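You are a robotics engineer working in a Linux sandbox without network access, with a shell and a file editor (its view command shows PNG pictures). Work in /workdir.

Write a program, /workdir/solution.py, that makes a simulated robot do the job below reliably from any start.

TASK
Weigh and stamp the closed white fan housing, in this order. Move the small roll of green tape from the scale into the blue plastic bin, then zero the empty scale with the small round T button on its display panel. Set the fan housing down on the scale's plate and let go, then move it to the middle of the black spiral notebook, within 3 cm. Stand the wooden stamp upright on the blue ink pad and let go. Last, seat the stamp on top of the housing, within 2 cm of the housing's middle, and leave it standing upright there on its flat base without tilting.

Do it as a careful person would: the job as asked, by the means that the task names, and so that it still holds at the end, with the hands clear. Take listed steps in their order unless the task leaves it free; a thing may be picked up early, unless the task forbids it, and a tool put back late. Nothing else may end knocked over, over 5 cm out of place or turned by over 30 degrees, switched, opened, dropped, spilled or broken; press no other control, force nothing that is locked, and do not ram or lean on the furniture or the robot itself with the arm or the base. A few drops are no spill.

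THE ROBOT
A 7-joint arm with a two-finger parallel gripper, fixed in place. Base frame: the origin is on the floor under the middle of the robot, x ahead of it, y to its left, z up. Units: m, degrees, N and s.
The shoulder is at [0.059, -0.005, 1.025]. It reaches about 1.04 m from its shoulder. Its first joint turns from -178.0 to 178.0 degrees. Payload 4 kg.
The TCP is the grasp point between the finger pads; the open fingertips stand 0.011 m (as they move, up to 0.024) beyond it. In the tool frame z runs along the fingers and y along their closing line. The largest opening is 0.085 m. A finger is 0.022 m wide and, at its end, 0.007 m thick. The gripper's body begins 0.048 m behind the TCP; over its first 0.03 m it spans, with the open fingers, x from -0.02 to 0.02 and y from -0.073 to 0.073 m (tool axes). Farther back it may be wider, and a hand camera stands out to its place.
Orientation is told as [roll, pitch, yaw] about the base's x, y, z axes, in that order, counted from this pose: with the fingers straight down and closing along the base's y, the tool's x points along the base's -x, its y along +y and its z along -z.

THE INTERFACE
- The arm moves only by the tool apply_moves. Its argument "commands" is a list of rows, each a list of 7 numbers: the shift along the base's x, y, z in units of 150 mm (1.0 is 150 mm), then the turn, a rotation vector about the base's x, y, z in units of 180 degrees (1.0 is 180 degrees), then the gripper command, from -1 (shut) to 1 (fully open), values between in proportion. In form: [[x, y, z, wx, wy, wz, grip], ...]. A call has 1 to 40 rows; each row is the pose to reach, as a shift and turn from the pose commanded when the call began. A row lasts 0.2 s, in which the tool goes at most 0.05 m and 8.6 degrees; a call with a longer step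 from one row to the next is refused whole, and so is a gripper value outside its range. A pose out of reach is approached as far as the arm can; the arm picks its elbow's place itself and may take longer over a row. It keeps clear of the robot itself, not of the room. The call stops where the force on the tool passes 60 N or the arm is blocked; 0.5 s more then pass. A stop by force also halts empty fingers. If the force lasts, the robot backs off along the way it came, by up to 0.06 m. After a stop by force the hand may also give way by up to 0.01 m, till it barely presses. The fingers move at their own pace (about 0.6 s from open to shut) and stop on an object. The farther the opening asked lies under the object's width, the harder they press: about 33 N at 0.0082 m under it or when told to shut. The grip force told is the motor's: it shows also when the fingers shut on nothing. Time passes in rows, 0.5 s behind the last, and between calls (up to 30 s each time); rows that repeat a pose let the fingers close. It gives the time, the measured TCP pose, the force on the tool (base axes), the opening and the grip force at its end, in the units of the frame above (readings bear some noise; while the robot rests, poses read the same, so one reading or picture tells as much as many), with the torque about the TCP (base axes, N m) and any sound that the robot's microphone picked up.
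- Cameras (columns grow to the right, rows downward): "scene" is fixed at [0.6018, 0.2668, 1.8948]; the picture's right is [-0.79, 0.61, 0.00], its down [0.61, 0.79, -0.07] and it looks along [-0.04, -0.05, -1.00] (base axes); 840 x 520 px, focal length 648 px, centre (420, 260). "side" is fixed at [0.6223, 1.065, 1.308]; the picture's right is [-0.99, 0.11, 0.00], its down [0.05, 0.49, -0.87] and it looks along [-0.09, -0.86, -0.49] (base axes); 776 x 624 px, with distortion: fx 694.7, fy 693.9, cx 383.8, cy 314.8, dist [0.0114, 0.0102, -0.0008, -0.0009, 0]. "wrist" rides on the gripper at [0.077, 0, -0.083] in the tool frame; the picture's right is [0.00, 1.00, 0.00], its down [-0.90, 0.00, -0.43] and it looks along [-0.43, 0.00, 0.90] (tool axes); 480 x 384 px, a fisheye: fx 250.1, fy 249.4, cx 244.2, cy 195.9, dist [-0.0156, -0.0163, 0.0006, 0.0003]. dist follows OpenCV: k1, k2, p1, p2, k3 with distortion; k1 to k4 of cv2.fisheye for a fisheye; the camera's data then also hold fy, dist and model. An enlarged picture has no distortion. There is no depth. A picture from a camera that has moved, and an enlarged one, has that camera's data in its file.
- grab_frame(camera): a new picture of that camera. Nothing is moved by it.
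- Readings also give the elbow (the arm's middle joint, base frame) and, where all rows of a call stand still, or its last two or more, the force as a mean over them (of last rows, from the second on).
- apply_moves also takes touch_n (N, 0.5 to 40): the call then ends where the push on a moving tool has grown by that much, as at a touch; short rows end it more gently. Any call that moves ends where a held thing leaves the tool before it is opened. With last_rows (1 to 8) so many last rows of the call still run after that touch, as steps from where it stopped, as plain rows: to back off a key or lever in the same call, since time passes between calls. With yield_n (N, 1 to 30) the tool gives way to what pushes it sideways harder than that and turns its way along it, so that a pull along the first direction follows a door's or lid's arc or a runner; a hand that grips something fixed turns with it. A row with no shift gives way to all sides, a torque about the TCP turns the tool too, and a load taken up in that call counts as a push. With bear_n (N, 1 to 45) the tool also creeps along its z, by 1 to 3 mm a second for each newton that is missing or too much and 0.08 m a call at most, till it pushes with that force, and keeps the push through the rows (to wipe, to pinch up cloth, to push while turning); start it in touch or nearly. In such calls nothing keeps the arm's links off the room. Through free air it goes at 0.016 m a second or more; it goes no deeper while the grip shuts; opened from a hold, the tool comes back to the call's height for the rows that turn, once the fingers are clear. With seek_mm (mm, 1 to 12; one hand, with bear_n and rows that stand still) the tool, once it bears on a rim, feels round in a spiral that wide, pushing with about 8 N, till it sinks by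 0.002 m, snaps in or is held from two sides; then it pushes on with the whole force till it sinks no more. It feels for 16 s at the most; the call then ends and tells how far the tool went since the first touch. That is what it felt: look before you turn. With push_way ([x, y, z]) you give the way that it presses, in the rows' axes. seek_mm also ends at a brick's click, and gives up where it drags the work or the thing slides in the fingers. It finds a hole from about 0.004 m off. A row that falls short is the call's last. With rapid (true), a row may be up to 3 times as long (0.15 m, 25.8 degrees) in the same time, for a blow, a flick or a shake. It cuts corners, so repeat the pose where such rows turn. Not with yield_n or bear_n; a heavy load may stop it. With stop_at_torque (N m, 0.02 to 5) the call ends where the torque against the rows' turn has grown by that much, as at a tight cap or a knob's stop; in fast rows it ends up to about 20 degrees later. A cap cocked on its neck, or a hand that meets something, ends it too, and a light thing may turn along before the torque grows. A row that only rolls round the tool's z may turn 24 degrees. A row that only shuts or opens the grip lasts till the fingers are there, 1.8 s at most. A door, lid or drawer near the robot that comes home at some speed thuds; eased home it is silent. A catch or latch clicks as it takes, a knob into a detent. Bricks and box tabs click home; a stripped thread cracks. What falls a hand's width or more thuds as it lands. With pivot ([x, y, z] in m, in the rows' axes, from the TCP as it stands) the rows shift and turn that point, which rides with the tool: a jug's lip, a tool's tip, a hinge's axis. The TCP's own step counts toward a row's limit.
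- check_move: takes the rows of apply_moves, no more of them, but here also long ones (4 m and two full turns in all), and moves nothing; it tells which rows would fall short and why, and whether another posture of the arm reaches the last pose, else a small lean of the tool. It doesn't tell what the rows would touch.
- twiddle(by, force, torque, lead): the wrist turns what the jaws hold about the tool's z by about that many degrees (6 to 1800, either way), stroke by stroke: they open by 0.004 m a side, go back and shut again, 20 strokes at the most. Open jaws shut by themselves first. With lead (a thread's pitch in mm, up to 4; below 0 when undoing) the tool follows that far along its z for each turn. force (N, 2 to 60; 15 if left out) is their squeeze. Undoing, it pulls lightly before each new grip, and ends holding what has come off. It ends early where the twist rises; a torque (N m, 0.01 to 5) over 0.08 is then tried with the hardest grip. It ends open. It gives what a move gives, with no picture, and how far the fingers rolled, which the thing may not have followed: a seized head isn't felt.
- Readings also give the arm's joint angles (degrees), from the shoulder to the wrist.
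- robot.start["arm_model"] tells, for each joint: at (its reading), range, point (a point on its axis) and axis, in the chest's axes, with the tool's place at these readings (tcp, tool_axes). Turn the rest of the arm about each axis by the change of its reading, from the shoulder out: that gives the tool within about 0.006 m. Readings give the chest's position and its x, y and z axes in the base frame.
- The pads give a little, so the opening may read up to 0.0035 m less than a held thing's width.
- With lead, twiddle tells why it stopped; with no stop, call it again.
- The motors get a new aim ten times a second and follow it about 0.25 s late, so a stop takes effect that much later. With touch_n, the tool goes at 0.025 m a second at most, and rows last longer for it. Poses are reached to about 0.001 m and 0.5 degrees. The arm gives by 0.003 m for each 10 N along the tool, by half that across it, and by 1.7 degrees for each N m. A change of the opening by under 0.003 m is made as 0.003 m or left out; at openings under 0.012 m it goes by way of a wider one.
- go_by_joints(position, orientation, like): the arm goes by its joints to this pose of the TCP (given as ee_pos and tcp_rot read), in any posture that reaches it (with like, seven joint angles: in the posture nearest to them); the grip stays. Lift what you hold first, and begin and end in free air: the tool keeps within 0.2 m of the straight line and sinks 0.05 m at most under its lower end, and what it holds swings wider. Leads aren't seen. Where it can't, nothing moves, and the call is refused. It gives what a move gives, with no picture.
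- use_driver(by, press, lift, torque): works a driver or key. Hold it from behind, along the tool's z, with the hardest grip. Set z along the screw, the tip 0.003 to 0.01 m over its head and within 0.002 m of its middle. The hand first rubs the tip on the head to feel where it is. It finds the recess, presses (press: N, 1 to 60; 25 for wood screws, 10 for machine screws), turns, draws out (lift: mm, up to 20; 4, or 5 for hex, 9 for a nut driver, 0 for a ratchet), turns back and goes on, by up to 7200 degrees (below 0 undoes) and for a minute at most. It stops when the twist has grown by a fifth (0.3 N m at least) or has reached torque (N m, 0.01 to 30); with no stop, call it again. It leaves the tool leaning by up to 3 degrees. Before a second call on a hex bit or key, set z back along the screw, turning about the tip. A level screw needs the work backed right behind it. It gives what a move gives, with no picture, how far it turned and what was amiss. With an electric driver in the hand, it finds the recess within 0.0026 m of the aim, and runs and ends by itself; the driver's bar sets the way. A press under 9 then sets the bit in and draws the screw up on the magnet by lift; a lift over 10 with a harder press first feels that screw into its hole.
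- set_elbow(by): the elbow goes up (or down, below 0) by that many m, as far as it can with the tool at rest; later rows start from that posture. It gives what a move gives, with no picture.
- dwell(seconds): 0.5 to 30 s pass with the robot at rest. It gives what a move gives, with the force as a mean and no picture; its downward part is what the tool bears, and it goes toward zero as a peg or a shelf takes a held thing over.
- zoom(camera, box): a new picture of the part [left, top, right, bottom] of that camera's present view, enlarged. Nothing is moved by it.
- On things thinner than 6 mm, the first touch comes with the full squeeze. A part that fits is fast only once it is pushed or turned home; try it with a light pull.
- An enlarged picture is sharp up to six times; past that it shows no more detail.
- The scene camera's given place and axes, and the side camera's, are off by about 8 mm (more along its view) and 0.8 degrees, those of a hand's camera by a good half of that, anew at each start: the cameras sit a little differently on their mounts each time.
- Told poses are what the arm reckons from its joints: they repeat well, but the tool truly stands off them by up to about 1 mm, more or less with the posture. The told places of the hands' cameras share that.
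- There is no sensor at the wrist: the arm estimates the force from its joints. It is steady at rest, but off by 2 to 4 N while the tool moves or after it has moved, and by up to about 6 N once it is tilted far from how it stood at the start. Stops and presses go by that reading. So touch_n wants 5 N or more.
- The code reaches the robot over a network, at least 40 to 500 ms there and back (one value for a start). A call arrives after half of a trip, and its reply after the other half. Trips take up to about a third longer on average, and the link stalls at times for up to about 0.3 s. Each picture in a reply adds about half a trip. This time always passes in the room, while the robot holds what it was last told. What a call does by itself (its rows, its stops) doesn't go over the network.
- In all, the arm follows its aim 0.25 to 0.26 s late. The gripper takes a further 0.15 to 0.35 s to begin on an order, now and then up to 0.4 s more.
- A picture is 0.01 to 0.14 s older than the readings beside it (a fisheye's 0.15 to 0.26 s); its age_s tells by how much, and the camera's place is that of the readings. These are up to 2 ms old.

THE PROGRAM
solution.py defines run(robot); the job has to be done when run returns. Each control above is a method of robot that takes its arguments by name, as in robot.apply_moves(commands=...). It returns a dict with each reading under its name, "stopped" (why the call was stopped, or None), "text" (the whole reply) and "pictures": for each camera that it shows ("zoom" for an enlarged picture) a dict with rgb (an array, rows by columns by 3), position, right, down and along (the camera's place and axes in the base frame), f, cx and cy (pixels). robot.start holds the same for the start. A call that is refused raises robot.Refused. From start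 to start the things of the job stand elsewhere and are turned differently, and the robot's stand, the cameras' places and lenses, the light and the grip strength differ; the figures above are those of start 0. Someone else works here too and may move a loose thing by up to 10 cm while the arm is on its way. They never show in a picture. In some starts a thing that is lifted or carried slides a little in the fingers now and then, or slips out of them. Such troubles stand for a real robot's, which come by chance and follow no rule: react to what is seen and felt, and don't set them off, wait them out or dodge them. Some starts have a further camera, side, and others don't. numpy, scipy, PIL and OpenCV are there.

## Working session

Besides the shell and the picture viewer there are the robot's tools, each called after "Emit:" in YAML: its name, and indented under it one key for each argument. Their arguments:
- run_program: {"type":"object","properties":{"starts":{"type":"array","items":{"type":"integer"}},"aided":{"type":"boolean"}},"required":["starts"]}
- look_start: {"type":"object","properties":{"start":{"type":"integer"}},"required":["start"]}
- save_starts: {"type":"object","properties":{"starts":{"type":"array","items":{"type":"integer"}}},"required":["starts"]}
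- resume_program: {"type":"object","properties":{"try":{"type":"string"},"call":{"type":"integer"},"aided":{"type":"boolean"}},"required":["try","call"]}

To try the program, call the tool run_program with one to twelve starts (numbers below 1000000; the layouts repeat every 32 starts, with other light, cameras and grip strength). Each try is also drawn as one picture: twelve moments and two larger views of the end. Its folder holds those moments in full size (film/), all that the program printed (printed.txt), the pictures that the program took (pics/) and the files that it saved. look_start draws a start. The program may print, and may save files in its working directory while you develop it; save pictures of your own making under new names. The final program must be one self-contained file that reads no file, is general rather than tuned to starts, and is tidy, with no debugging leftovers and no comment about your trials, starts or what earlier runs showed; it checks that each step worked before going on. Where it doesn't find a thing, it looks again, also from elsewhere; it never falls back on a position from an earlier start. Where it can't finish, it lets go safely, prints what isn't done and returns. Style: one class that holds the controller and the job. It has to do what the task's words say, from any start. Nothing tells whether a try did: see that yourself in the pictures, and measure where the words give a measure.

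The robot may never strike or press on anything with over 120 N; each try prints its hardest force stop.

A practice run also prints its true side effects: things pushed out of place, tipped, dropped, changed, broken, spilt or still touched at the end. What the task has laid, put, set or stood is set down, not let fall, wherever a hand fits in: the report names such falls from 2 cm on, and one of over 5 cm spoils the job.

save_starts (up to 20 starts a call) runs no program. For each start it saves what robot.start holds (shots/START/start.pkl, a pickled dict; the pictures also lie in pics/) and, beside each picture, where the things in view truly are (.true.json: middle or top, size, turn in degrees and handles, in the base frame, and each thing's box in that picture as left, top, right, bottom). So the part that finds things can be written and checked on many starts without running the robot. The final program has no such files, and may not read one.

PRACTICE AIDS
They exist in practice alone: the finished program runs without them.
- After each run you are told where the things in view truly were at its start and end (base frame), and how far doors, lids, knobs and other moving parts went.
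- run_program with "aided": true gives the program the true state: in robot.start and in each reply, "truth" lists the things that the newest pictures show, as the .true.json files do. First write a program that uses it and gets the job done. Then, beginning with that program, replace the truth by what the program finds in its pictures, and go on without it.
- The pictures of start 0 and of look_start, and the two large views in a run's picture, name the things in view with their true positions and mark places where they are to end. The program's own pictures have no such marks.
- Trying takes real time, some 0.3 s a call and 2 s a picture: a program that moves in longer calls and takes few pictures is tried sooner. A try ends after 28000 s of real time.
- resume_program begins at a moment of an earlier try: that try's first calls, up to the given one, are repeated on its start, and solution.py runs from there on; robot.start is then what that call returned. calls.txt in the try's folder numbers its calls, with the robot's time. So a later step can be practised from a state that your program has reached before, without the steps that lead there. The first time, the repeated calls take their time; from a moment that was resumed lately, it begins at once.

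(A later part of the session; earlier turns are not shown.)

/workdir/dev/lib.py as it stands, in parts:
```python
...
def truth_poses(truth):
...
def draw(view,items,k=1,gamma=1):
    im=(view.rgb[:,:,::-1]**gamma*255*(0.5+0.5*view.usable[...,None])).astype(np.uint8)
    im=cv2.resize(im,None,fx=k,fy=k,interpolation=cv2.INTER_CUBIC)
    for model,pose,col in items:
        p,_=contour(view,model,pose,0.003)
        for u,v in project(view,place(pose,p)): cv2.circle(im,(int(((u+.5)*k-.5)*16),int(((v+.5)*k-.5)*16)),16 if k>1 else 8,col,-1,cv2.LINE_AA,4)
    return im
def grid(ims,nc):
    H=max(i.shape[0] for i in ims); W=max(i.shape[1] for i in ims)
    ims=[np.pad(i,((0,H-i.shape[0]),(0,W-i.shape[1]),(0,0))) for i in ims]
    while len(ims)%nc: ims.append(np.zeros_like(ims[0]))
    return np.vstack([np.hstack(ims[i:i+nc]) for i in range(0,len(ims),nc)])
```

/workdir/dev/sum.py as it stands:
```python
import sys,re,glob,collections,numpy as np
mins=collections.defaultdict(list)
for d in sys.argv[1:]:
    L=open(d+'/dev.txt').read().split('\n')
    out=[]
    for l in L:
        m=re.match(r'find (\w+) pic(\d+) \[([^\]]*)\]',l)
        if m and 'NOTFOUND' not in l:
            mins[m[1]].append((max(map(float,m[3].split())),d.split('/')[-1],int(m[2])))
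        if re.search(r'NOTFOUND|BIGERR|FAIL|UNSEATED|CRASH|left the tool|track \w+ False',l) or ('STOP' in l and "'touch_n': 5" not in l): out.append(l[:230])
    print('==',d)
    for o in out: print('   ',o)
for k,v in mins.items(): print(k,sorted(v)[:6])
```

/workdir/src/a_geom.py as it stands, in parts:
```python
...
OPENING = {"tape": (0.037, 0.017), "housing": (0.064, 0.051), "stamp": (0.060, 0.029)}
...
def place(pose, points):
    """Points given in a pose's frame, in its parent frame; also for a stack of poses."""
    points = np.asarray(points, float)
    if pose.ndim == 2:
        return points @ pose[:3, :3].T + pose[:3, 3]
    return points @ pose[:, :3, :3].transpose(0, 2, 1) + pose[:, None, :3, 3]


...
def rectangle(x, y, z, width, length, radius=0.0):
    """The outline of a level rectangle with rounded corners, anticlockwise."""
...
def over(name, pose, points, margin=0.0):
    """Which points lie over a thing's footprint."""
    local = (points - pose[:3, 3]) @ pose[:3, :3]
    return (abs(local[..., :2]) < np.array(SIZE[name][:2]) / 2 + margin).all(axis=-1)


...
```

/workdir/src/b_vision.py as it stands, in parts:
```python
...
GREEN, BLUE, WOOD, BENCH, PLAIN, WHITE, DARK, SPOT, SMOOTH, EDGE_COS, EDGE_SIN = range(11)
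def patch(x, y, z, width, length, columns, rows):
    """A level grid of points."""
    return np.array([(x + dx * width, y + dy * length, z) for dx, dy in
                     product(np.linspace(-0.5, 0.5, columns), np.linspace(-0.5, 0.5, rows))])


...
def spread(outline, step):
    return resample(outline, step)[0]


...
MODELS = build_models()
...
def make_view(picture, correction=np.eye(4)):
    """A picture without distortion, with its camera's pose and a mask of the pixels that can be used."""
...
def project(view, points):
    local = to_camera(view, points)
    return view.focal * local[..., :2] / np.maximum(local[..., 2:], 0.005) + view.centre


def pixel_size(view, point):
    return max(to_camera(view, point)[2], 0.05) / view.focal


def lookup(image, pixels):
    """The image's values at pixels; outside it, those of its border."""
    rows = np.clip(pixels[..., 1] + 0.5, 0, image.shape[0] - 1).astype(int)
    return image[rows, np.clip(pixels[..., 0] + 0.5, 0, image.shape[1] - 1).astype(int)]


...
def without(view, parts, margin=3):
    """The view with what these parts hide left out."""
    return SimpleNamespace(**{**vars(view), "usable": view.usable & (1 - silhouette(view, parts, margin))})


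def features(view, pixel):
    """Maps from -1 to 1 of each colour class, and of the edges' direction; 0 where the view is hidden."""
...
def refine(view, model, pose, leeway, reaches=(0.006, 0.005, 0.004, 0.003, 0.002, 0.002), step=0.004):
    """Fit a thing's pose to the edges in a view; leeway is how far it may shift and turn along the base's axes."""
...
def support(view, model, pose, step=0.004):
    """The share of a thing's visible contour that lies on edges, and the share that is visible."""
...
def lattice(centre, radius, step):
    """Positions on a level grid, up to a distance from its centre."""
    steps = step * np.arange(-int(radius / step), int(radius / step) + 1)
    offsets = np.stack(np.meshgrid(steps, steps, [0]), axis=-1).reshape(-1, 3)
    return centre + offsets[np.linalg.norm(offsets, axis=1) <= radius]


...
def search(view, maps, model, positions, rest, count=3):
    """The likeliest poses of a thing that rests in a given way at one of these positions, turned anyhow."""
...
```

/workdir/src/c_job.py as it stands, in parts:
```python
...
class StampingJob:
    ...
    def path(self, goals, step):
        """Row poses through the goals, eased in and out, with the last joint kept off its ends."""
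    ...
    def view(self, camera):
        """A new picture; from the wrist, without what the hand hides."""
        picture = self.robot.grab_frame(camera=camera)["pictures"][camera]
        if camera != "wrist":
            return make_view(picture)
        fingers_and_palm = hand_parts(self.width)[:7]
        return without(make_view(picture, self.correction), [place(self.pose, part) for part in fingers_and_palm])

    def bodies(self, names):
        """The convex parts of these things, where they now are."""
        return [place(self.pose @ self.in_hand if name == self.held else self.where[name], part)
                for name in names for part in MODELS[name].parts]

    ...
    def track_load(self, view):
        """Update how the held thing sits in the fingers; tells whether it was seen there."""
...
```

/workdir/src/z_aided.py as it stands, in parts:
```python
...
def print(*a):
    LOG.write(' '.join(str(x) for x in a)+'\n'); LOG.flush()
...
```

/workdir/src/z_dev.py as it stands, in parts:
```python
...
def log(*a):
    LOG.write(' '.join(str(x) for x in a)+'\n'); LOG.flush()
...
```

```bash
cd /workdir
python3 dev/sum.py runs/010_start* runs/011_start* | grep -v "'touch_n': 7} ee=.*w=0.0 " | cut -c1-220
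```

```text
== runs/010_start13
== runs/010_start14
== runs/010_start16
== runs/010_start17
    find notebook pic20 [0.9  1.22 1.14 1.11] 0.5s at [0.4141 0.5199 0.7586] yaw -161 tilt 0 d=183.9 ERR [-6.9 36.9 -0.9] truetilt 0 BIGERR
    find notebook pic21 [1.32 0.73 1.31 0.6 ] 0.2s at [0.4264 0.4844 0.7588] yaw -161 tilt 0 d=37.5 ERR [ 5.4  1.4 -0.7] truetilt 0 BIGERR
    find notebook pic22 [1.13 1.11 1.08 1.13] 0.2s NOTFOUND
    find notebook pic23 [0.77 0.68 0.75 1.23] 0.1s at [0.4271 0.4842 0.7589] yaw -161 tilt 0 d=0.7 ERR [ 6.1  1.2 -0.6] truetilt 0 BIGERR
    find notebook pic24 [1.13 1.09 0.92 1.12] 0.2s NOTFOUND
    find notebook pic25 [1.24 1.22 0.74 1.24] 0.1s at [0.4271 0.4842 0.7588] yaw -161 tilt 0 d=0.1 ERR [ 6.1  1.2 -0.7] truetilt 0 BIGERR
    find notebook pic26 [1.09 1.06 0.9  1.09] 0.2s NOTFOUND
    find notebook pic27 [1.21 1.18 0.71 1.22] 0.2s at [0.4267 0.4842 0.7585] yaw -161 tilt 0 d=0.5 ERR [ 5.7  1.2 -1. ] truetilt 0 BIGERR
    find notebook pic28 [1.14 1.12 1.11 1.13] 0.2s NOTFOUND
    find notebook pic29 [0.75 0.78 0.66 1.22] 0.1s at [0.4259 0.4844 0.7578] yaw -161 tilt 0 d=1.0 ERR [ 4.9  1.4 -1.7] truetilt 0 BIGERR
    put housing PUTFAIL
    find notebook pic33 [0.88 1.14 1.11 1.08] 0.3s NOTFOUND
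    find notebook pic35 [0.88 1.25 1.15 1.11] 0.2s at [0.4123 0.5255 0.7586] yaw -161 tilt 0 d=185.1 ERR [-8.7 42.5 -0.9] truetilt 0 BIGERR
    find notebook pic36 [1.21 0.73 0.62 0.55] 0.3s at [0.4266 0.4842 0.7586] yaw -161 tilt 0 d=43.7 ERR [ 5.6  1.2 -0.9] truetilt 0 BIGERR
    find notebook pic37 [1.14 1.23 1.15 1.14] 0.2s at [0.4017 0.5427 0.7586] yaw 19 tilt 0 d=190.9 ERR [-19.3  59.7  -0.9] truetilt 0 BIGERR
    find notebook pic38 [1.4  1.43 1.01 0.58] 0.3s at [0.4063 0.443  0.7593] yaw 110 tilt 0 d=134.6 ERR [-14.7 -40.   -0.2] truetilt 0 BIGERR
    find notebook pic39 [1.14 1.27 0.66 1.01] 0.2s at [0.4263 0.4839 0.7584] yaw -161 tilt 0 d=100.7 ERR [ 5.3  0.9 -1.1] truetilt 0 BIGERR
    find notebook pic40 [1.23 0.67 1.25 1.25] 0.3s at [0.4267 0.4843 0.7582] yaw -161 tilt 0 d=0.5 ERR [ 5.7  1.3 -1.3] truetilt 0 BIGERR
    find notebook pic41 [1.21 1.13 1.11 1.14] 0.3s at [0.399  0.5505 0.7579] yaw 19 tilt 0 d=193.7 ERR [-22.   67.5  -1.6] truetilt 0 BIGERR
    put housing PUTFAIL
    find notebook pic46 [0.95 1.16 1.12 1.1 ] 0.3s at [0.4117 0.5272 0.7587] yaw -160 tilt 0 d=185.1 ERR [-9.3 44.2 -0.8] truetilt 0 BIGERR
    find notebook pic47 [1.1  0.59 1.44 0.42] 0.2s at [0.4065 0.4426 0.7591] yaw 109 tilt 0 d=124.1 ERR [-14.5 -40.4  -0.4] truetilt 0 BIGERR
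    find notebook pic48 [1.11 1.24 0.65 0.98] 0.3s at [0.4264 0.484  0.7581] yaw -161 tilt 0 d=101.0 ERR [ 5.4  1.  -1.4] truetilt 0 BIGERR
    find notebook pic49 [0.8  0.69 0.69 1.21] 0.2s at [0.4266 0.4844 0.7584] yaw -161 tilt 0 d=0.5 ERR [ 5.6  1.4 -1.1] truetilt 0 BIGERR
    find notebook pic50 [1.14 1.1  1.12 1.14] 0.3s NOTFOUND
    find notebook pic51 [1.22 1.2  0.8  1.22] 0.2s at [0.4268 0.484  0.7589] yaw -161 tilt 0 d=0.6 ERR [ 5.8  1.  -0.6] truetilt 0 BIGERR
    find notebook pic52 [1.13 1.09 1.11 1.13] 0.3s NOTFOUND
    find notebook pic53 [0.8  0.64 0.51 1.2 ] 0.2s at [0.4268 0.4843 0.7585] yaw -161 tilt 0 d=0.4 ERR [ 5.8  1.3 -1. ] truetilt 0 BIGERR
    find notebook pic54 [1.14 1.21 1.12 1.14] 0.3s at [0.4014 0.5429 0.7584] yaw 19 tilt 0 d=190.9 ERR [-19.6  59.9  -1.1] truetilt 0 BIGERR
    find notebook pic55 [1.44 1.39 1.03 0.53] 0.3s at [0.4061 0.4434 0.7598] yaw 109 tilt 0 d=134.4 ERR [-14.9 -39.6   0.3] truetilt 0 BIGERR
    put housing PUTFAIL
      #169 t=389.4 n=28  ee=[0.4328, 0.4727, 0.8369] err=[ 0.  -0.1  9.8] w=0.0363 F=[-1.2, -0.3, -0.4] j=[42, 52, -20, 67, 17, 64, 47] STOP stopped in row 26: the held thing left the tool; the commanded pose is now the 
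    put housing PUTFAIL
    find notebook pic59 [1.19 1.15 0.87 1.15] 0.3s at [0.4265 0.4841 0.7586] yaw -161 tilt 0 d=180.0 ERR [ 5.5  1.1 -0.9] truetilt 0 BIGERR
    find notebook pic62 [1.1  1.13 0.83 1.1 ] 0.3s NOTFOUND
    find notebook pic63 [1.25 1.24 0.71 1.25] 0.2s at [0.4268 0.484  0.7583] yaw -161 tilt 0 d=0.5 ERR [ 5.8  1.  -1.2] truetilt 0 BIGERR
    find notebook pic64 [1.11 0.92 1.15 1.11] 0.3s at [0.4122 0.5245 0.7586] yaw -161 tilt 0 d=43.1 ERR [-8.8 41.5 -0.9] truetilt 0 BIGERR
    find notebook pic65 [1.12 0.8  1.55 0.65] 0.3s at [0.4062 0.4431 0.7595] yaw 109 tilt 0 d=121.4 ERR [-14.8 -39.9   0. ] truetilt 0 BIGERR
    find notebook pic66 [1.2  1.29 0.65 1.01] 0.3s at [0.4268 0.4837 0.7581] yaw -161 tilt 0 d=100.8 ERR [ 5.8  0.7 -1.4] truetilt 0 BIGERR
    find notebook pic67 [1.26 1.27 0.73 1.26] 0.2s at [0.4272 0.4843 0.7593] yaw -161 tilt 0 d=1.4 ERR [ 6.2  1.3 -0.2] truetilt 0 BIGERR
    find notebook pic68 [1.13 0.96 1.1  1.13] 0.3s NOTFOUND
    find notebook pic69 [1.21 0.63 1.2  1.2 ] 0.2s at [0.4271 0.4842 0.7585] yaw -161 tilt 0 d=0.8 ERR [ 6.1  1.2 -1. ] truetilt 0 BIGERR
    find notebook pic70 [1.09 1.13 0.95 1.09] 0.3s NOTFOUND
    find notebook pic71 [0.71 0.47 0.63 1.23] 0.2s at [0.4267 0.4843 0.7588] yaw -161 tilt 0 d=0.5 ERR [ 5.7  1.3 -0.7] truetilt 0 BIGERR
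    put housing PUTFAIL
    find notebook pic72 [1.24 1.28 0.71 1.24] 0.3s at [0.4266 0.4844 0.759 ] yaw -161 tilt 0 d=0.2 ERR [ 5.6  1.4 -0.5] truetilt 0 BIGERR
    find notebook pic75 [1.13 1.17 0.95 1.13] 0.3s at [0.4124 0.5246 0.7583] yaw -161 tilt 0 d=42.6 ERR [-8.6 41.6 -1.2] truetilt 0 BIGERR
    find notebook pic77 [0.93 1.24 1.11 1.11] 0.3s at [0.4122 0.5259 0.7584] yaw -161 tilt 0 d=185.2 ERR [-8.8 42.9 -1.1] truetilt 0 BIGERR
    find notebook pic78 [1.08 0.77 0.62 0.55] 0.3s NOTFOUND
    find notebook pic79 [0.57 0.57 0.32 0.19] 1.7s NOTFOUND
    find notebook pic81 [0.84 0.7  0.51 0.67] 0.2s NOTFOUND
    find notebook pic82 [1.12 0.8  0.54 0.81] 2.8s NOTFOUND
    find notebook pic84 [0.84 0.72 0.5  0.67] 0.2s NOTFOUND
    find notebook pic86 [1.15 1.13 0.75 1.12] 0.2s NOTFOUND
    find notebook pic87 [0.77 0.82 0.99 0.7 ] 4.5s NOTFOUND
    find notebook pic88 [1.21 0.59 0.68 0.66] 2.7s at [ 0.7312 -0.002   0.759 ] yaw -91 tilt 0 d=583.5 ERR [ 310.2 -485.    -0.5] truetilt 0 BIGERR
    find notebook pic89 [0.71 0.51 0.5  0.3 ] 0.2s NOTFOUND
    find scale pic90 [0.89 0.62 0.73 0.67] 8.4s NOTFOUND
    find pad pic90 [0.95 0.75 0.81 0.95] 1.3s NOTFOUND
    find notebook pic91 [0.76 0.72 0.44 0.51] 0.2s NOTFOUND
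    find notebook pic93 [0.71 1.12 0.41 1.13] 0.2s NOTFOUND
    find notebook pic94 [0.78 0.99 0.8  0.7 ] 4.6s NOTFOUND
== runs/010_start18
    find pad pic29 [1.58 1.34 0.95 1.61] 0.2s at [0.1709 0.3278 0.7522] yaw -82 tilt 0 d=4.1 ERR [-0.1 -0.2 -7.8] truetilt 0 BIGERR
== runs/010_start19
== runs/010_start20
    pick tape PICKFAIL
== runs/010_start21
    pick housing PICKFAIL
      #87 t=208.4 n=6  ee=[0.1691, -0.0181, 0.947] err=[15.3 -0.2  0.4] w=0.0847 F=[-0.2, 0.9, -0.3] j=[6, -24, 9, 143, 4, 60, -10] STOP it fell short 
      #88 t=209.6 n=5  ee=[0.1691, -0.018, 0.9468] err=[15.3 -0.1  0.2] w=0.0847 F=[-0.3, 0.8, -0.1] j=[6, -24, 9, 143, 4, 60, -10] STOP it fell short 
== runs/010_start22
== runs/011_start23
== runs/011_start24
== runs/011_start25
    pick housing PICKFAIL
    find pad pic30 [1.76 1.13 1.46 1.72] 0.3s at [0.36   0.1684 0.7547] yaw -144 tilt 0 d=1.6 ERR [-1.   0.4 -5.3] truetilt 0 BIGERR
== runs/011_start27
== runs/011_start28
    find pad pic29 [1.67 1.31 0.79 1.53] 0.5s at [ 0.4061 -0.0466  0.7544] yaw -112 tilt 0 d=6.1 ERR [ 0.1  0.4 -5.6] truetilt 0 BIGERR
== runs/011_start29
    find bin pic2 [1.54 0.95 0.94 0.66] 0.4s at [0.8049 0.2537 0.7631] yaw 66 tilt 0 d=15.6 ERR [ 0.5 -4.   3.1] truetilt 0 BIGERR
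    find pad pic27 [1.66 1.46 0.84 1.67] 0.3s at [0.3322 0.0986 0.7546] yaw -91 tilt 0 d=3.0 ERR [-0.8 -0.4 -5.4] truetilt 0 BIGERR
== runs/011_start30
== runs/011_start31
    find pad pic23 [1.63 1.11 0.72 0.78] 0.5s at [ 0.4926 -0.0213  0.7557] yaw 108 tilt 0 d=12.4 ERR [-1.4  0.7 -4.3] truetilt 0 BIGERR
    find pad pic27 [1.69 0.98 0.76 1.69] 0.3s at [ 0.4935 -0.0209  0.7546] yaw 108 tilt 0 d=1.8 ERR [-0.5  1.1 -5.4] truetilt 0 BIGERR
    find pad pic29 [1.62 1.   0.63 1.63] 0.4s at [ 0.4934 -0.0214  0.7553] yaw 107 tilt 0 d=1.0 ERR [-0.6  0.6 -4.7] truetilt 0 BIGERR
scale [(1.6, '011_start31', 0), (1.61, '010_start22', 0), (1.62, '010_start20', 12), (1.63, '011_start23', 0), (1.63, '011_start27', 14), (1.64, '011_start24', 0)]
notebook [(1.15, '010_start17', 64), (1.16, '010_start17', 46), (1.17, '010_start17', 75), (1.19, '010_start17', 59), (1.19, '010_start19', 17), (1.2, '010_start17', 34)]
pad [(1.48, '010_start22', 0), (1.54, '010_start20', 26), (1.56, '010_start20', 32), (1.57, '010_start14', 0), (1.57, '010_start17', 0), (1.57, '010_start17', 80)]
bin [(1.54, '011_start29', 2), (1.56, '010_start17', 5), (1.58, '011_start29', 0), (1.58, '011_start31', 5), (1.59, '010_start19', 5), (1.6, '010_start17', 0)]
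housing [(1.29, '011_start28', 37), (1.37, '010_start17', 57), (1.4, '010_start16', 35), (1.4, '011_start25', 38), (1.42, '010_start22', 18), (1.43, '010_start22', 15)]
tape [(1.47, '010_start16', 0), (1.53, '010_start13', 0), (1.57, '011_start24', 0), (1.6, '011_start29', 0), (1.62, '010_start20', 4), (1.66, '010_start18', 0)]
stamp [(1.52, '010_start13', 24), (1.63, '010_start22', 24), (1.65, '010_start20', 27), (1.66, '010_start21', 0), (1.66, '010_start21', 27), (1.67, '010_start22', 33)]
```

```bash
cd /workdir && tail -12 runs/010_start21/dev.txt | cut -c1-260; echo; tail -8 runs/010_start21/calls.txt | cut -c1-600
```

```text
find housing pic24 [1.89 0.61 0.99 1.89] 0.6s at [0.4032 0.4729 0.7746] yaw -98 tilt 0 d=2.3 ERR [-0.8  0.9  1.1] truetilt 0
find notebook pic25 [1.57 1.61 0.99 1.57] 0.2s at [0.4021 0.4718 0.7593] yaw -8 tilt 0 d=0.2 ERR [ 0.1  0.8 -0.2] truetilt 0
confirm housing notebook True [0.  1.2 2.3]
BRING stamp pad
  #80 t=199.8 n=14  ee=[0.3174, 0.0746, 0.9198] err=[-0.2 -0.3  0.2] w=0.0847 F=[0.0, -1.0, 1.4] j=[18, 5, 2, 128, 0, 47, 1]  
find pad pic26 [1.68 1.11 0.93 1.68] 0.4s at [0.3513 0.0833 0.7588] yaw -2 tilt 0 d=1.6 ERR [-0.7  1.3 -1.2] truetilt 0
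  #82 t=203.0 n=8  ee=[0.2949, -0.0273, 0.9195] err=[ 0.3 -0.2 -0.1] w=0.0847 F=[-0.1, 0.8, -0.8] j=[6, 1, 13, 133, -1, 47, 2]  
find stamp pic27 [1.66 1.2  1.09 0.57 0.86 0.66 1.1  1.11 0.82 1.66] 0.3s at [ 0.3294 -0.032   0.7584] yaw 90 tilt 0 d=1.5 ERR [ 0.4  1.  -1.1] truetilt 0
  #85 t=206.4 n=7  ee=[0.2028, -0.0212, 0.9468] err=[-0.4 -0.2  0.2] w=0.0847 F=[0.6, -0.7, -0.6] j=[5, -17, 9, 140, 4, 57, -7]  
  #87 t=208.4 n=6  ee=[0.1691, -0.0181, 0.947] err=[15.3 -0.2  0.4] w=0.0847 F=[-0.2, 0.9, -0.3] j=[6, -24, 9, 143, 4, 60, -10] STOP it fell short 
  #88 t=209.6 n=5  ee=[0.1691, -0.018, 0.9468] err=[15.3 -0.1  0.2] w=0.0847 F=[-0.3, 0.8, -0.1] j=[6, -24, 9, 143, 4, 60, -10] STOP it fell short 
  #89 t=211.3 n=5  ee=[0.1684, -0.0182, 0.9596] err=[-0.7 -0.2 -0. ] w=0.0847 F=[-0.7, 0.5, 0.0] j=[6, -25, 9, 141, 4, 64, -10]  

82 203.0 s apply_moves
83 203.2 s grab_frame
84 204.0 s grab_frame
85 206.4 s apply_moves
86 206.7 s grab_frame
87 208.4 s apply_moves
88 209.6 s apply_moves
89 211.3 s apply_moves
```

```bash
cd /workdir && cat dev/logsheet.py; cat dev/lib.py; python3 dev/logsheet.py runs/010_start17/log.pkl /tmp/s17.png 19 27
```

```text
import pickle,sys,cv2,numpy as np
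L=pickle.load(open(sys.argv[1],'rb')); out=sys.argv[2]
a,b=(int(sys.argv[3]),int(sys.argv[4])) if len(sys.argv)>3 else (0,999)
ims=[]
for i,e in enumerate(L):
    if not a<=i<b: continue
    im=e['pic']['rgb'][:,:,::-1].copy(); im=cv2.resize(im,(320,256),interpolation=cv2.INTER_AREA)
    cv2.putText(im,f"{i} {e['name']} {e['held'] or ''}",(3,14),0,0.5,(0,255,255),1); ims.append(im)
nc=6
while len(ims)%nc: ims.append(np.zeros_like(ims[0]))
cv2.imwrite(out,np.vstack([np.hstack(ims[i:i+nc]) for i in range(0,len(ims),nc)]))
import sys,pickle,json,glob,time,numpy as np,cv2
exec(open('/workdir/src/a_geom.py').read()+open('/workdir/src/b_vision.py').read())
NAMES={'insulating tape':'tape','parts bin':'bin','closed fan housing':'housing','log book':'notebook','rubber stamp':'stamp'}
def truth_poses(truth):
    out={}
    for t in truth:
        if t['name'] in NAMES:
            n=NAMES[t['name']]; p=frame((*t['centre'][:2],t['centre'][2]-SIZE[n][2]/2),(0,0,t['yaw']))
            if n=='bin': p=p@frame((0,-0.004,0))
            out[n]=(p,t.get('tilt',0))
        elif t['name']=='bench scale pan': out['scale']=(frame(t['top'],(0,0,t['yaw']))@frame((0,-0.018,-0.018)),0)
        elif t['name']=='ink pad' and 'top' in t: out['pad']=(frame(t['top'],(0,0,t['yaw']))@frame((0,0,-0.014)),0)
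    return out
def start(s):
    d=pickle.load(open(f'/workdir/shots/{s}/start.pkl','rb'))
    d['truth']=[t for f in glob.glob(f'/workdir/shots/{s}/pics/*.true.json') for t in json.load(open(f))['things']]
    p=frame(d['ee_pos']); p[:3,:3]=Rotation.from_euler("xyz",d["tcp_rot"],degrees=True).as_matrix()*(-1,1,-1); d['pose']=p
    return d
def draw(view,items,k=1,gamma=1):
    im=(view.rgb[:,:,::-1]**gamma*255*(0.5+0.5*view.usable[...,None])).astype(np.uint8)
    im=cv2.resize(im,None,fx=k,fy=k,interpolation=cv2.INTER_CUBIC)
    for model,pose,col in items:
        p,_=contour(view,model,pose,0.003)
        for u,v in project(view,place(pose,p)): cv2.circle(im,(int(((u+.5)*k-.5)*16),int(((v+.5)*k-.5)*16)),16 if k>1 else 8,col,-1,cv2.LINE_AA,4)
    return im
def grid(ims,nc):
    H=max(i.shape[0] for i in ims); W=max(i.shape[1] for i in ims)
    ims=[np.pad(i,((0,H-i.shape[0]),(0,W-i.shape[1]),(0,0))) for i in ims]
    while len(ims)%nc: ims.append(np.zeros_like(ims[0]))
    return np.vstack([np.hstack(ims[i:i+nc]) for i in range(0,len(ims),nc)])
```

View /tmp/s17.png

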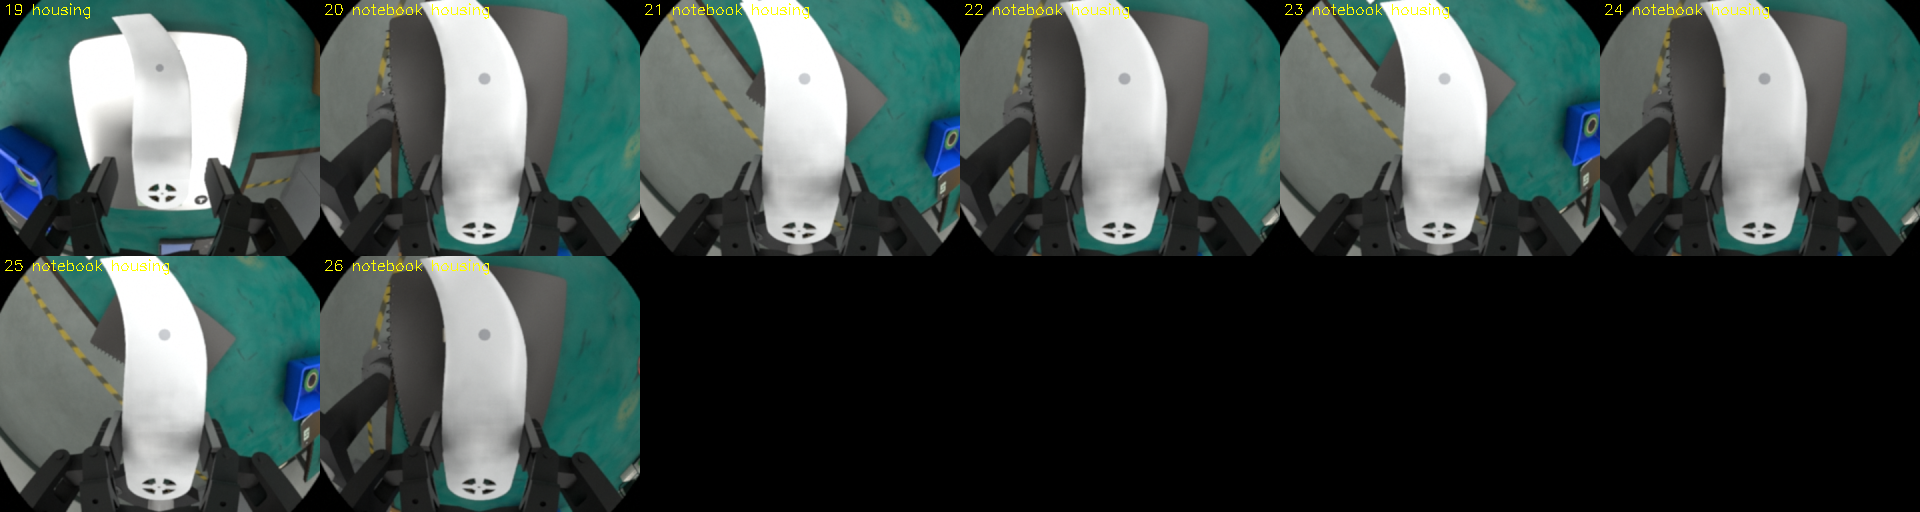

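```bash
cd /workdir && cat > dev/nb.py <<'EOF'
import sys; sys.path.insert(0,'/workdir/dev')
from lib import *
ims=[]
for d,i in [('010_start17',17),('010_start17',22),('010_start17',59),('009_start3',22),('010_start19',17),('008_start0',20)]:
    e=pickle.load(open(f'runs/{d}/log.pkl','rb'))[i]
    v=make_view(e['pic'],e['correction']); T=truth_poses(e['truth'])
    im=draw(v,[(MODELS['notebook'],T['notebook'][0],(0,0,255))],gamma=0.7)
    ims.append(im[20:500,100:740])
cv2.imwrite('/tmp/nb.png',grid(ims,3))
EOF
python3 dev/nb.py
```

```text
(no output)
```

View /tmp/nb.png

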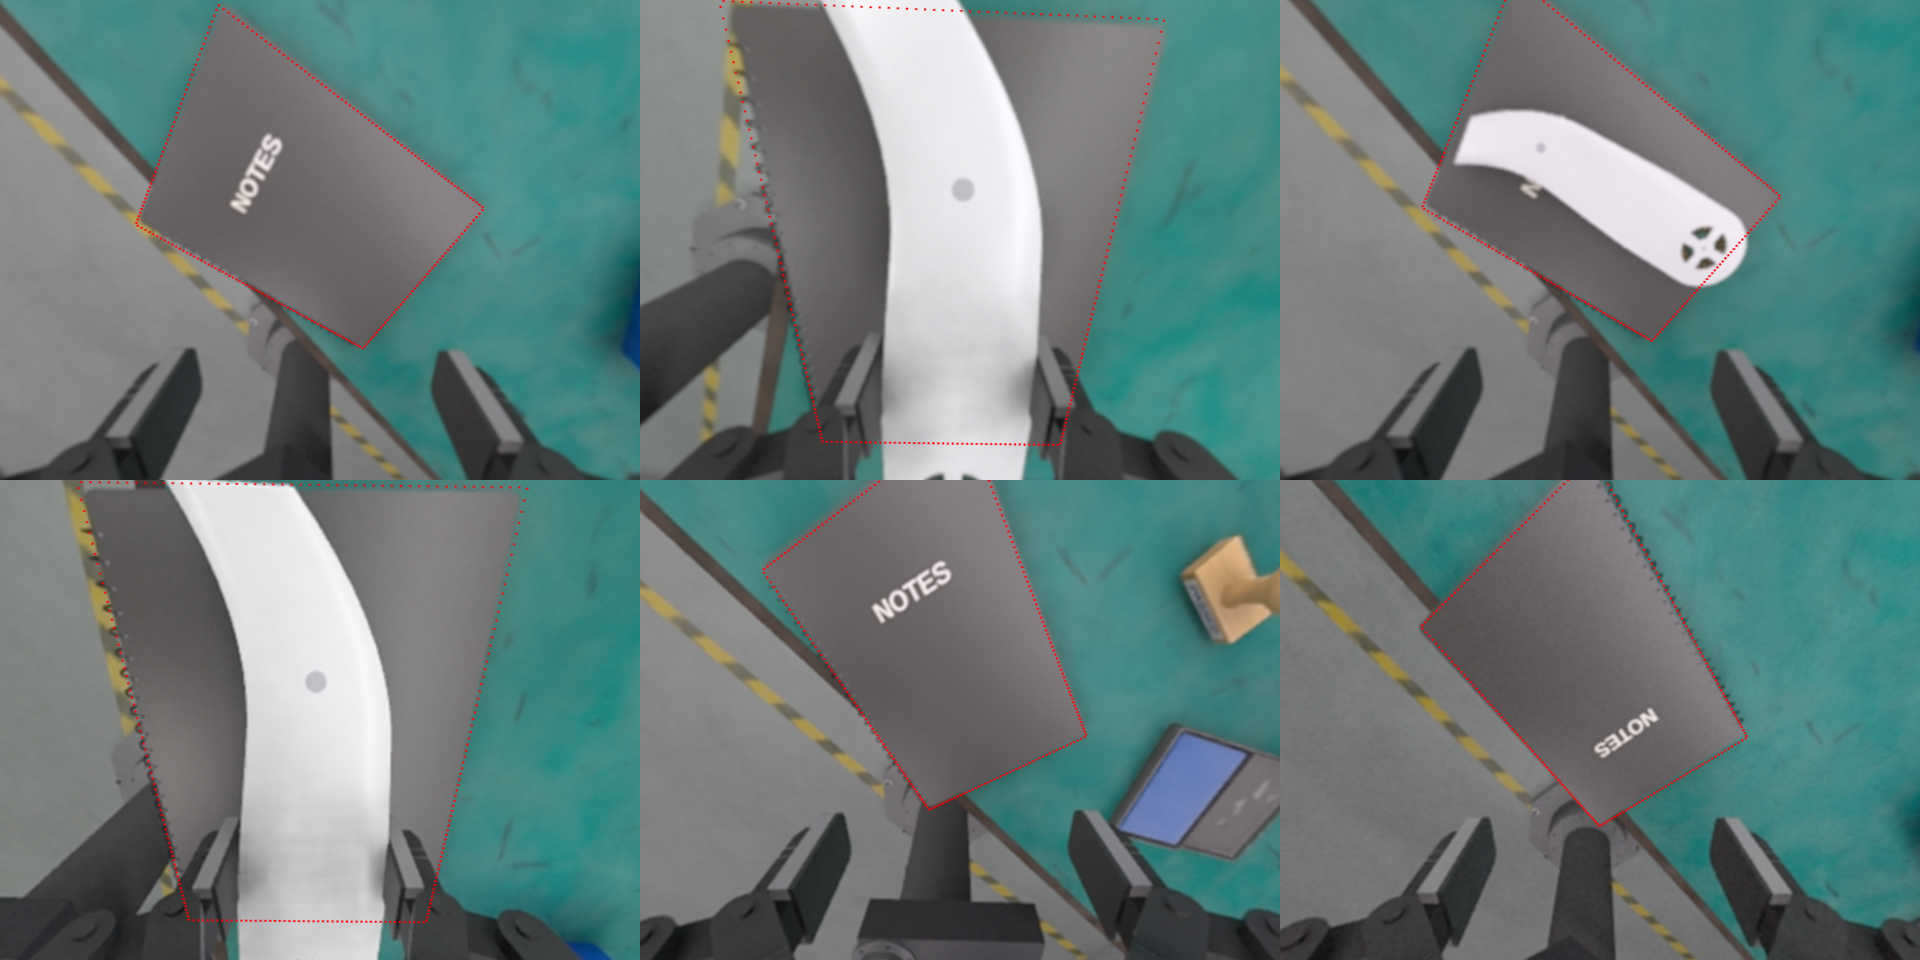

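```bash
cd /workdir && cat > dev/replay.py <<'EOF'
"""Offline replay helpers: a job object in the state of a log entry."""
import sys; sys.path.insert(0,'/workdir/dev')
from lib import *
exec(open('/workdir/src/c_job.py').read())
def job_at(e):
    j=object.__new__(StampingJob)
    j.where=dict(e['where']); j.pose=e['pose']; j.width=e['width']; j.held=e['held']; j.in_hand=e['in_hand']
    j.correction=e['correction']; j.bench=e['bench']; j.obstacles=np.empty((0,3)); j.blocked=[]
    j.shoulder=np.array([0.06,0,1.025]); j.reach=0.735; j.hand_length=0.3095
    j.robot=SimpleNamespace(grab_frame=lambda camera: {'pictures':{camera:e['pic']}})
    return j
def entries(pattern,name):
    for d in sorted(glob.glob(pattern)):
        for i,e in enumerate(pickle.load(open(d+'/log.pkl','rb'))):
            if e['name']==name and e['pic'].get('model')=='fisheye' and name in e['where'] and name in truth_poses(e['truth']):
                yield d.split('/')[-1],i,e
EOF
cat > dev/nb2.py <<'EOF'
import sys; sys.path.insert(0,'/workdir/dev')
import replay; from replay import *
from multiprocessing import Pool
cv2.setNumThreads(1)
M=MODELS['notebook']
inner=patch(0.004,0,0.013,0.124,0.19,9,13); inner=inner[(abs(inner[:,1]-0.0454)>0.016)|(abs(inner[:,0]-0.0046)>0.036)]
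G=dict(dark=(DARK,patch(0.002,0,0.013,0.128,0.19,6,6)),smooth=(SMOOTH,inner),ringdark=(DARK,spread(rectangle(0,0,0.006,0.185,0.24),0.03)),
  ringbench=(BENCH,spread(rectangle(0,0,0.006,0.185,0.24),0.03)),letter=(DARK,patch(0.0046,0.0454,0.013,0.048,0.006,7,2)),lettersm=(SMOOTH,patch(0.0046,0.0454,0.013,0.048,0.010,7,3)),
  inbench=(BENCH,inner))
def one(a):
    d,i,e=a; j=job_at(e); v=j.view('wrist'); T=truth_poses(e['truth'])['notebook'][0]
    if j.held: j.track_load(v)
    top=[o for o in OPENING if o in j.where and (o==j.held or over('notebook',T,j.where[o][:3,3]))]
    v=without(v,j.bodies(top),5); maps=features(v,pixel_size(v,T[:3,3]))
    pos=lattice(T[:3,3],0.13,0.0075); 
    c=[refine(v,M,T,(0.003,0.003,0,0,0,2),(0.004,0.003,0.002,0.002))]+[refine(v,M,p,(0.008,0.008,0,0,0,6)) for p in search(v,maps,M,pos,np.eye(4),8)]
    out=[]
    for p in c:
        f={k:(lookup(maps[...,ft],project(v,place(p,s))).mean(),lookup(v.usable,project(v,place(p,s))).mean()) for k,(ft,s) in G.items()}
        out.append((np.linalg.norm((p-T)[:2,3]),f,support(v,M,p)))
    return d,i,e['held'],out
E=[x for pat in ('runs/008*','runs/009*','runs/01[01]*') for x in entries(pat,'notebook')]
with Pool(2) as P: R=P.map(one,E,4)
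pickle.dump(R,open('/tmp/nb2.pkl','wb')); print(len(R))
EOF
time python3 dev/nb2.py
cat > dev/nb3.py <<'EOF'
import pickle,numpy as np
R=pickle.load(open('/tmp/nb2.pkl','rb'))
def sc(c,W):
    _,f,(on,seen)=c
    return (sum(w*f[k][0] for k,w in W.items())/sum(abs(w)*(f[k][1]+.05) for k,w in W.items())+on)*np.clip((seen-.1)/.25,0,1)
for W in [dict(dark=2,ringdark=-1,letter=-.7),dict(dark=2,smooth=2,ringdark=-1,letter=-.7),dict(dark=2,smooth=2,ringdark=-1,lettersm=-.7),dict(dark=2,smooth=3,ringdark=-1,lettersm=-1),dict(dark=2,smooth=3,ringdark=-.5,lettersm=-1),dict(dark=2,smooth=2,ringdark=-1,lettersm=-1.5),dict(dark=2,smooth=2,ringbench=1,lettersm=-1),dict(dark=1,smooth=2,ringdark=-1,lettersm=-1)]:
    t=[];m=[];fs=[]
    for d,i,h,o in R:
        if o[0][2][1]<0.3: continue
        s=[sc(c,W) for c in o]; f=max([x for x,c in zip(s,o) if c[0]>0.015],default=0)
        t.append(s[0]); m.append(s[0]-f); fs.append(f)
    print(W,len(t)); print('  true',np.round(np.percentile(t,[0,2,10,50]),2),'false',np.round(np.percentile(fs,[50,90,100]),2),'margin',np.round(np.percentile(m,[0,2,10,50]),2))
EOF
python3 dev/nb3.py
```

```text
221
{'dark': 2, 'ringdark': -1, 'letter': -0.7} 221
  true [0.82 1.   1.07 1.34] false [1.   1.37 1.55] margin [-0.3  -0.18 -0.07  0.35]
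{'dark': 2, 'smooth': 2, 'ringdark': -1, 'letter': -0.7} 221
  true [0.94 1.04 1.12 1.38] false [1.06 1.34 1.53] margin [-0.19 -0.13 -0.03  0.35]
{'dark': 2, 'smooth': 2, 'ringdark': -1, 'lettersm': -0.7} 221
  true [0.96 1.05 1.13 1.41] false [1.02 1.31 1.53] margin [-0.15 -0.11 -0.02  0.4 ]
{'dark': 2, 'smooth': 3, 'ringdark': -1, 'lettersm': -1} 221
  true [0.97 1.06 1.14 1.41] false [1.04 1.29 1.52] margin [-0.15 -0.09 -0.02  0.38]
{'dark': 2, 'smooth': 3, 'ringdark': -0.5, 'lettersm': -1} 221
  true [1.01 1.11 1.19 1.45] false [1.08 1.3  1.51] margin [-0.14 -0.07 -0.01  0.38]
{'dark': 2, 'smooth': 2, 'ringdark': -1, 'lettersm': -1.5} 221
  true [0.94 1.04 1.12 1.4 ] false [1.01 1.29 1.51] margin [-0.15 -0.11 -0.02  0.39]
{'dark': 2, 'smooth': 2, 'ringbench': 1, 'lettersm': -1} 221
  true [0.97 1.04 1.12 1.4 ] false [1.01 1.3  1.5 ] margin [-0.15 -0.09 -0.02  0.4 ]
{'dark': 1, 'smooth': 2, 'ringdark': -1, 'lettersm': -1} 221
  true [0.9  0.99 1.06 1.37] false [1.01 1.28 1.51] margin [-0.17 -0.13 -0.04  0.36]
real	0m45.331s
user	1m22.487s
sys	0m5.697s
```

```bash
cd /workdir && cat > dev/nb4.py <<'EOF'
exec(open('dev/nb3.py').read().split('for W in')[0])
W=dict(dark=2,smooth=3,ringdark=-.7,lettersm=-1)
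rows=[]
for d,i,h,o in R:
    s=[sc(c,W) for c in o]; k=max([(x,n) for n,(x,c) in enumerate(zip(s,o)) if c[0]>0.015],default=(0,0))
    rows.append((s[0]-k[0],d,i,h,s[0],k[0],o[0][2],o[k[1]][2],o[k[1]][0]))
for held in (None,'housing'):
    print(held, sum(r[3]==held for r in rows))
    for r in sorted([r for r in rows if r[3]==held],key=lambda r:r[0])[:12]: print(f"{r[0]:.2f} {r[1]} {r[2]} true {r[4]:.2f} false {r[5]:.2f} sup {np.round(r[6],2)} {np.round(r[7],2)} off {r[8]:.3f}")
print([(r[1],round(r[0],2),round(r[4],2)) for r in sorted(rows,key=lambda r:r[0]) if r[3] and 'start17' not in r[1]][:10])
EOF
python3 dev/nb4.py
```

```text
None 133
0.13 009_start4 22 true 1.07 false 0.94 sup [0.4  0.93] [0.44 0.93] off 0.017
0.16 009_start4 31 true 1.12 false 0.95 sup [0.37 0.93] [0.4  0.91] off 0.021
0.21 011_start25 34 true 1.48 false 1.27 sup [0.64 0.87] [0.51 0.66] off 0.040
0.21 010_start17 59 true 1.21 false 0.99 sup [0.56 0.87] [0.42 0.82] off 0.032
0.22 011_start25 25 true 1.49 false 1.27 sup [0.64 0.88] [0.52 0.66] off 0.040
0.24 011_start24 31 true 1.48 false 1.24 sup [0.68 0.86] [0.56 0.64] off 0.046
0.25 011_start24 22 true 1.48 false 1.24 sup [0.68 0.85] [0.56 0.63] off 0.045
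0.25 009_start9 22 true 1.49 false 1.24 sup [0.72 0.94] [0.51 0.92] off 0.035
0.25 009_start9 39 true 1.47 false 1.21 sup [0.7  0.94] [0.5  0.92] off 0.036
0.25 011_start24 39 true 1.47 false 1.21 sup [0.68 0.86] [0.56 0.64] off 0.045
0.26 009_start9 31 true 1.47 false 1.21 sup [0.71 0.94] [0.5  0.92] off 0.035
0.27 009_start12 31 true 1.40 false 1.13 sup [0.59 0.86] [0.45 0.69] off 0.039
housing 88
-0.14 010_start17 46 true 1.01 false 1.15 sup [0.38 0.55] [0.52 0.42] off 0.063
-0.11 010_start17 65 true 1.40 false 1.51 sup [0.67 0.43] [0.71 0.37] off 0.043
-0.10 010_start17 78 true 1.34 false 1.44 sup [0.6  0.42] [0.63 0.36] off 0.043
-0.10 010_start17 79 true 1.38 false 1.48 sup [0.63 0.42] [0.66 0.36] off 0.042
-0.08 010_start17 76 true 1.36 false 1.45 sup [0.64 0.43] [0.66 0.36] off 0.042
-0.07 010_start17 26 true 1.09 false 1.16 sup [0.46 0.55] [0.46 0.44] off 0.068
-0.06 010_start17 54 true 1.13 false 1.19 sup [0.49 0.56] [0.49 0.43] off 0.068
-0.06 010_start17 47 true 1.30 false 1.35 sup [0.58 0.45] [0.61 0.35] off 0.043
-0.06 010_start17 55 true 1.43 false 1.48 sup [0.65 0.46] [0.66 0.39] off 0.042
-0.05 010_start17 20 true 1.16 false 1.21 sup [0.53 0.56] [0.52 0.44] off 0.068
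-0.04 010_start17 89 true 1.10 false 1.14 sup [0.3 0.5] [0.37 0.49] off 0.053
-0.04 010_start17 50 true 1.08 false 1.12 sup [0.48 0.56] [0.48 0.42] off 0.068
[('011_start24', np.float64(-0.04), np.float64(1.38)), ('010_start14', np.float64(-0.02), np.float64(1.45)), ('011_start29', np.float64(-0.01), np.float64(1.28)), ('008_start15', np.float64(-0.01), np.float64(1.4)), ('009_start3', np.float64(-0.01), np.float64(1.21)), ('009_start11', np.float64(-0.01), np.float64(1.29)), ('010_start19', np.float64(-0.01), np.float64(1.29)), ('011_start23', np.float64(-0.0), np.float64(1.36)), ('011_start25', np.float64(0.01), np.float64(1.37)), ('009_start2', np.float64(0.01), np.float64(1.28))]
```

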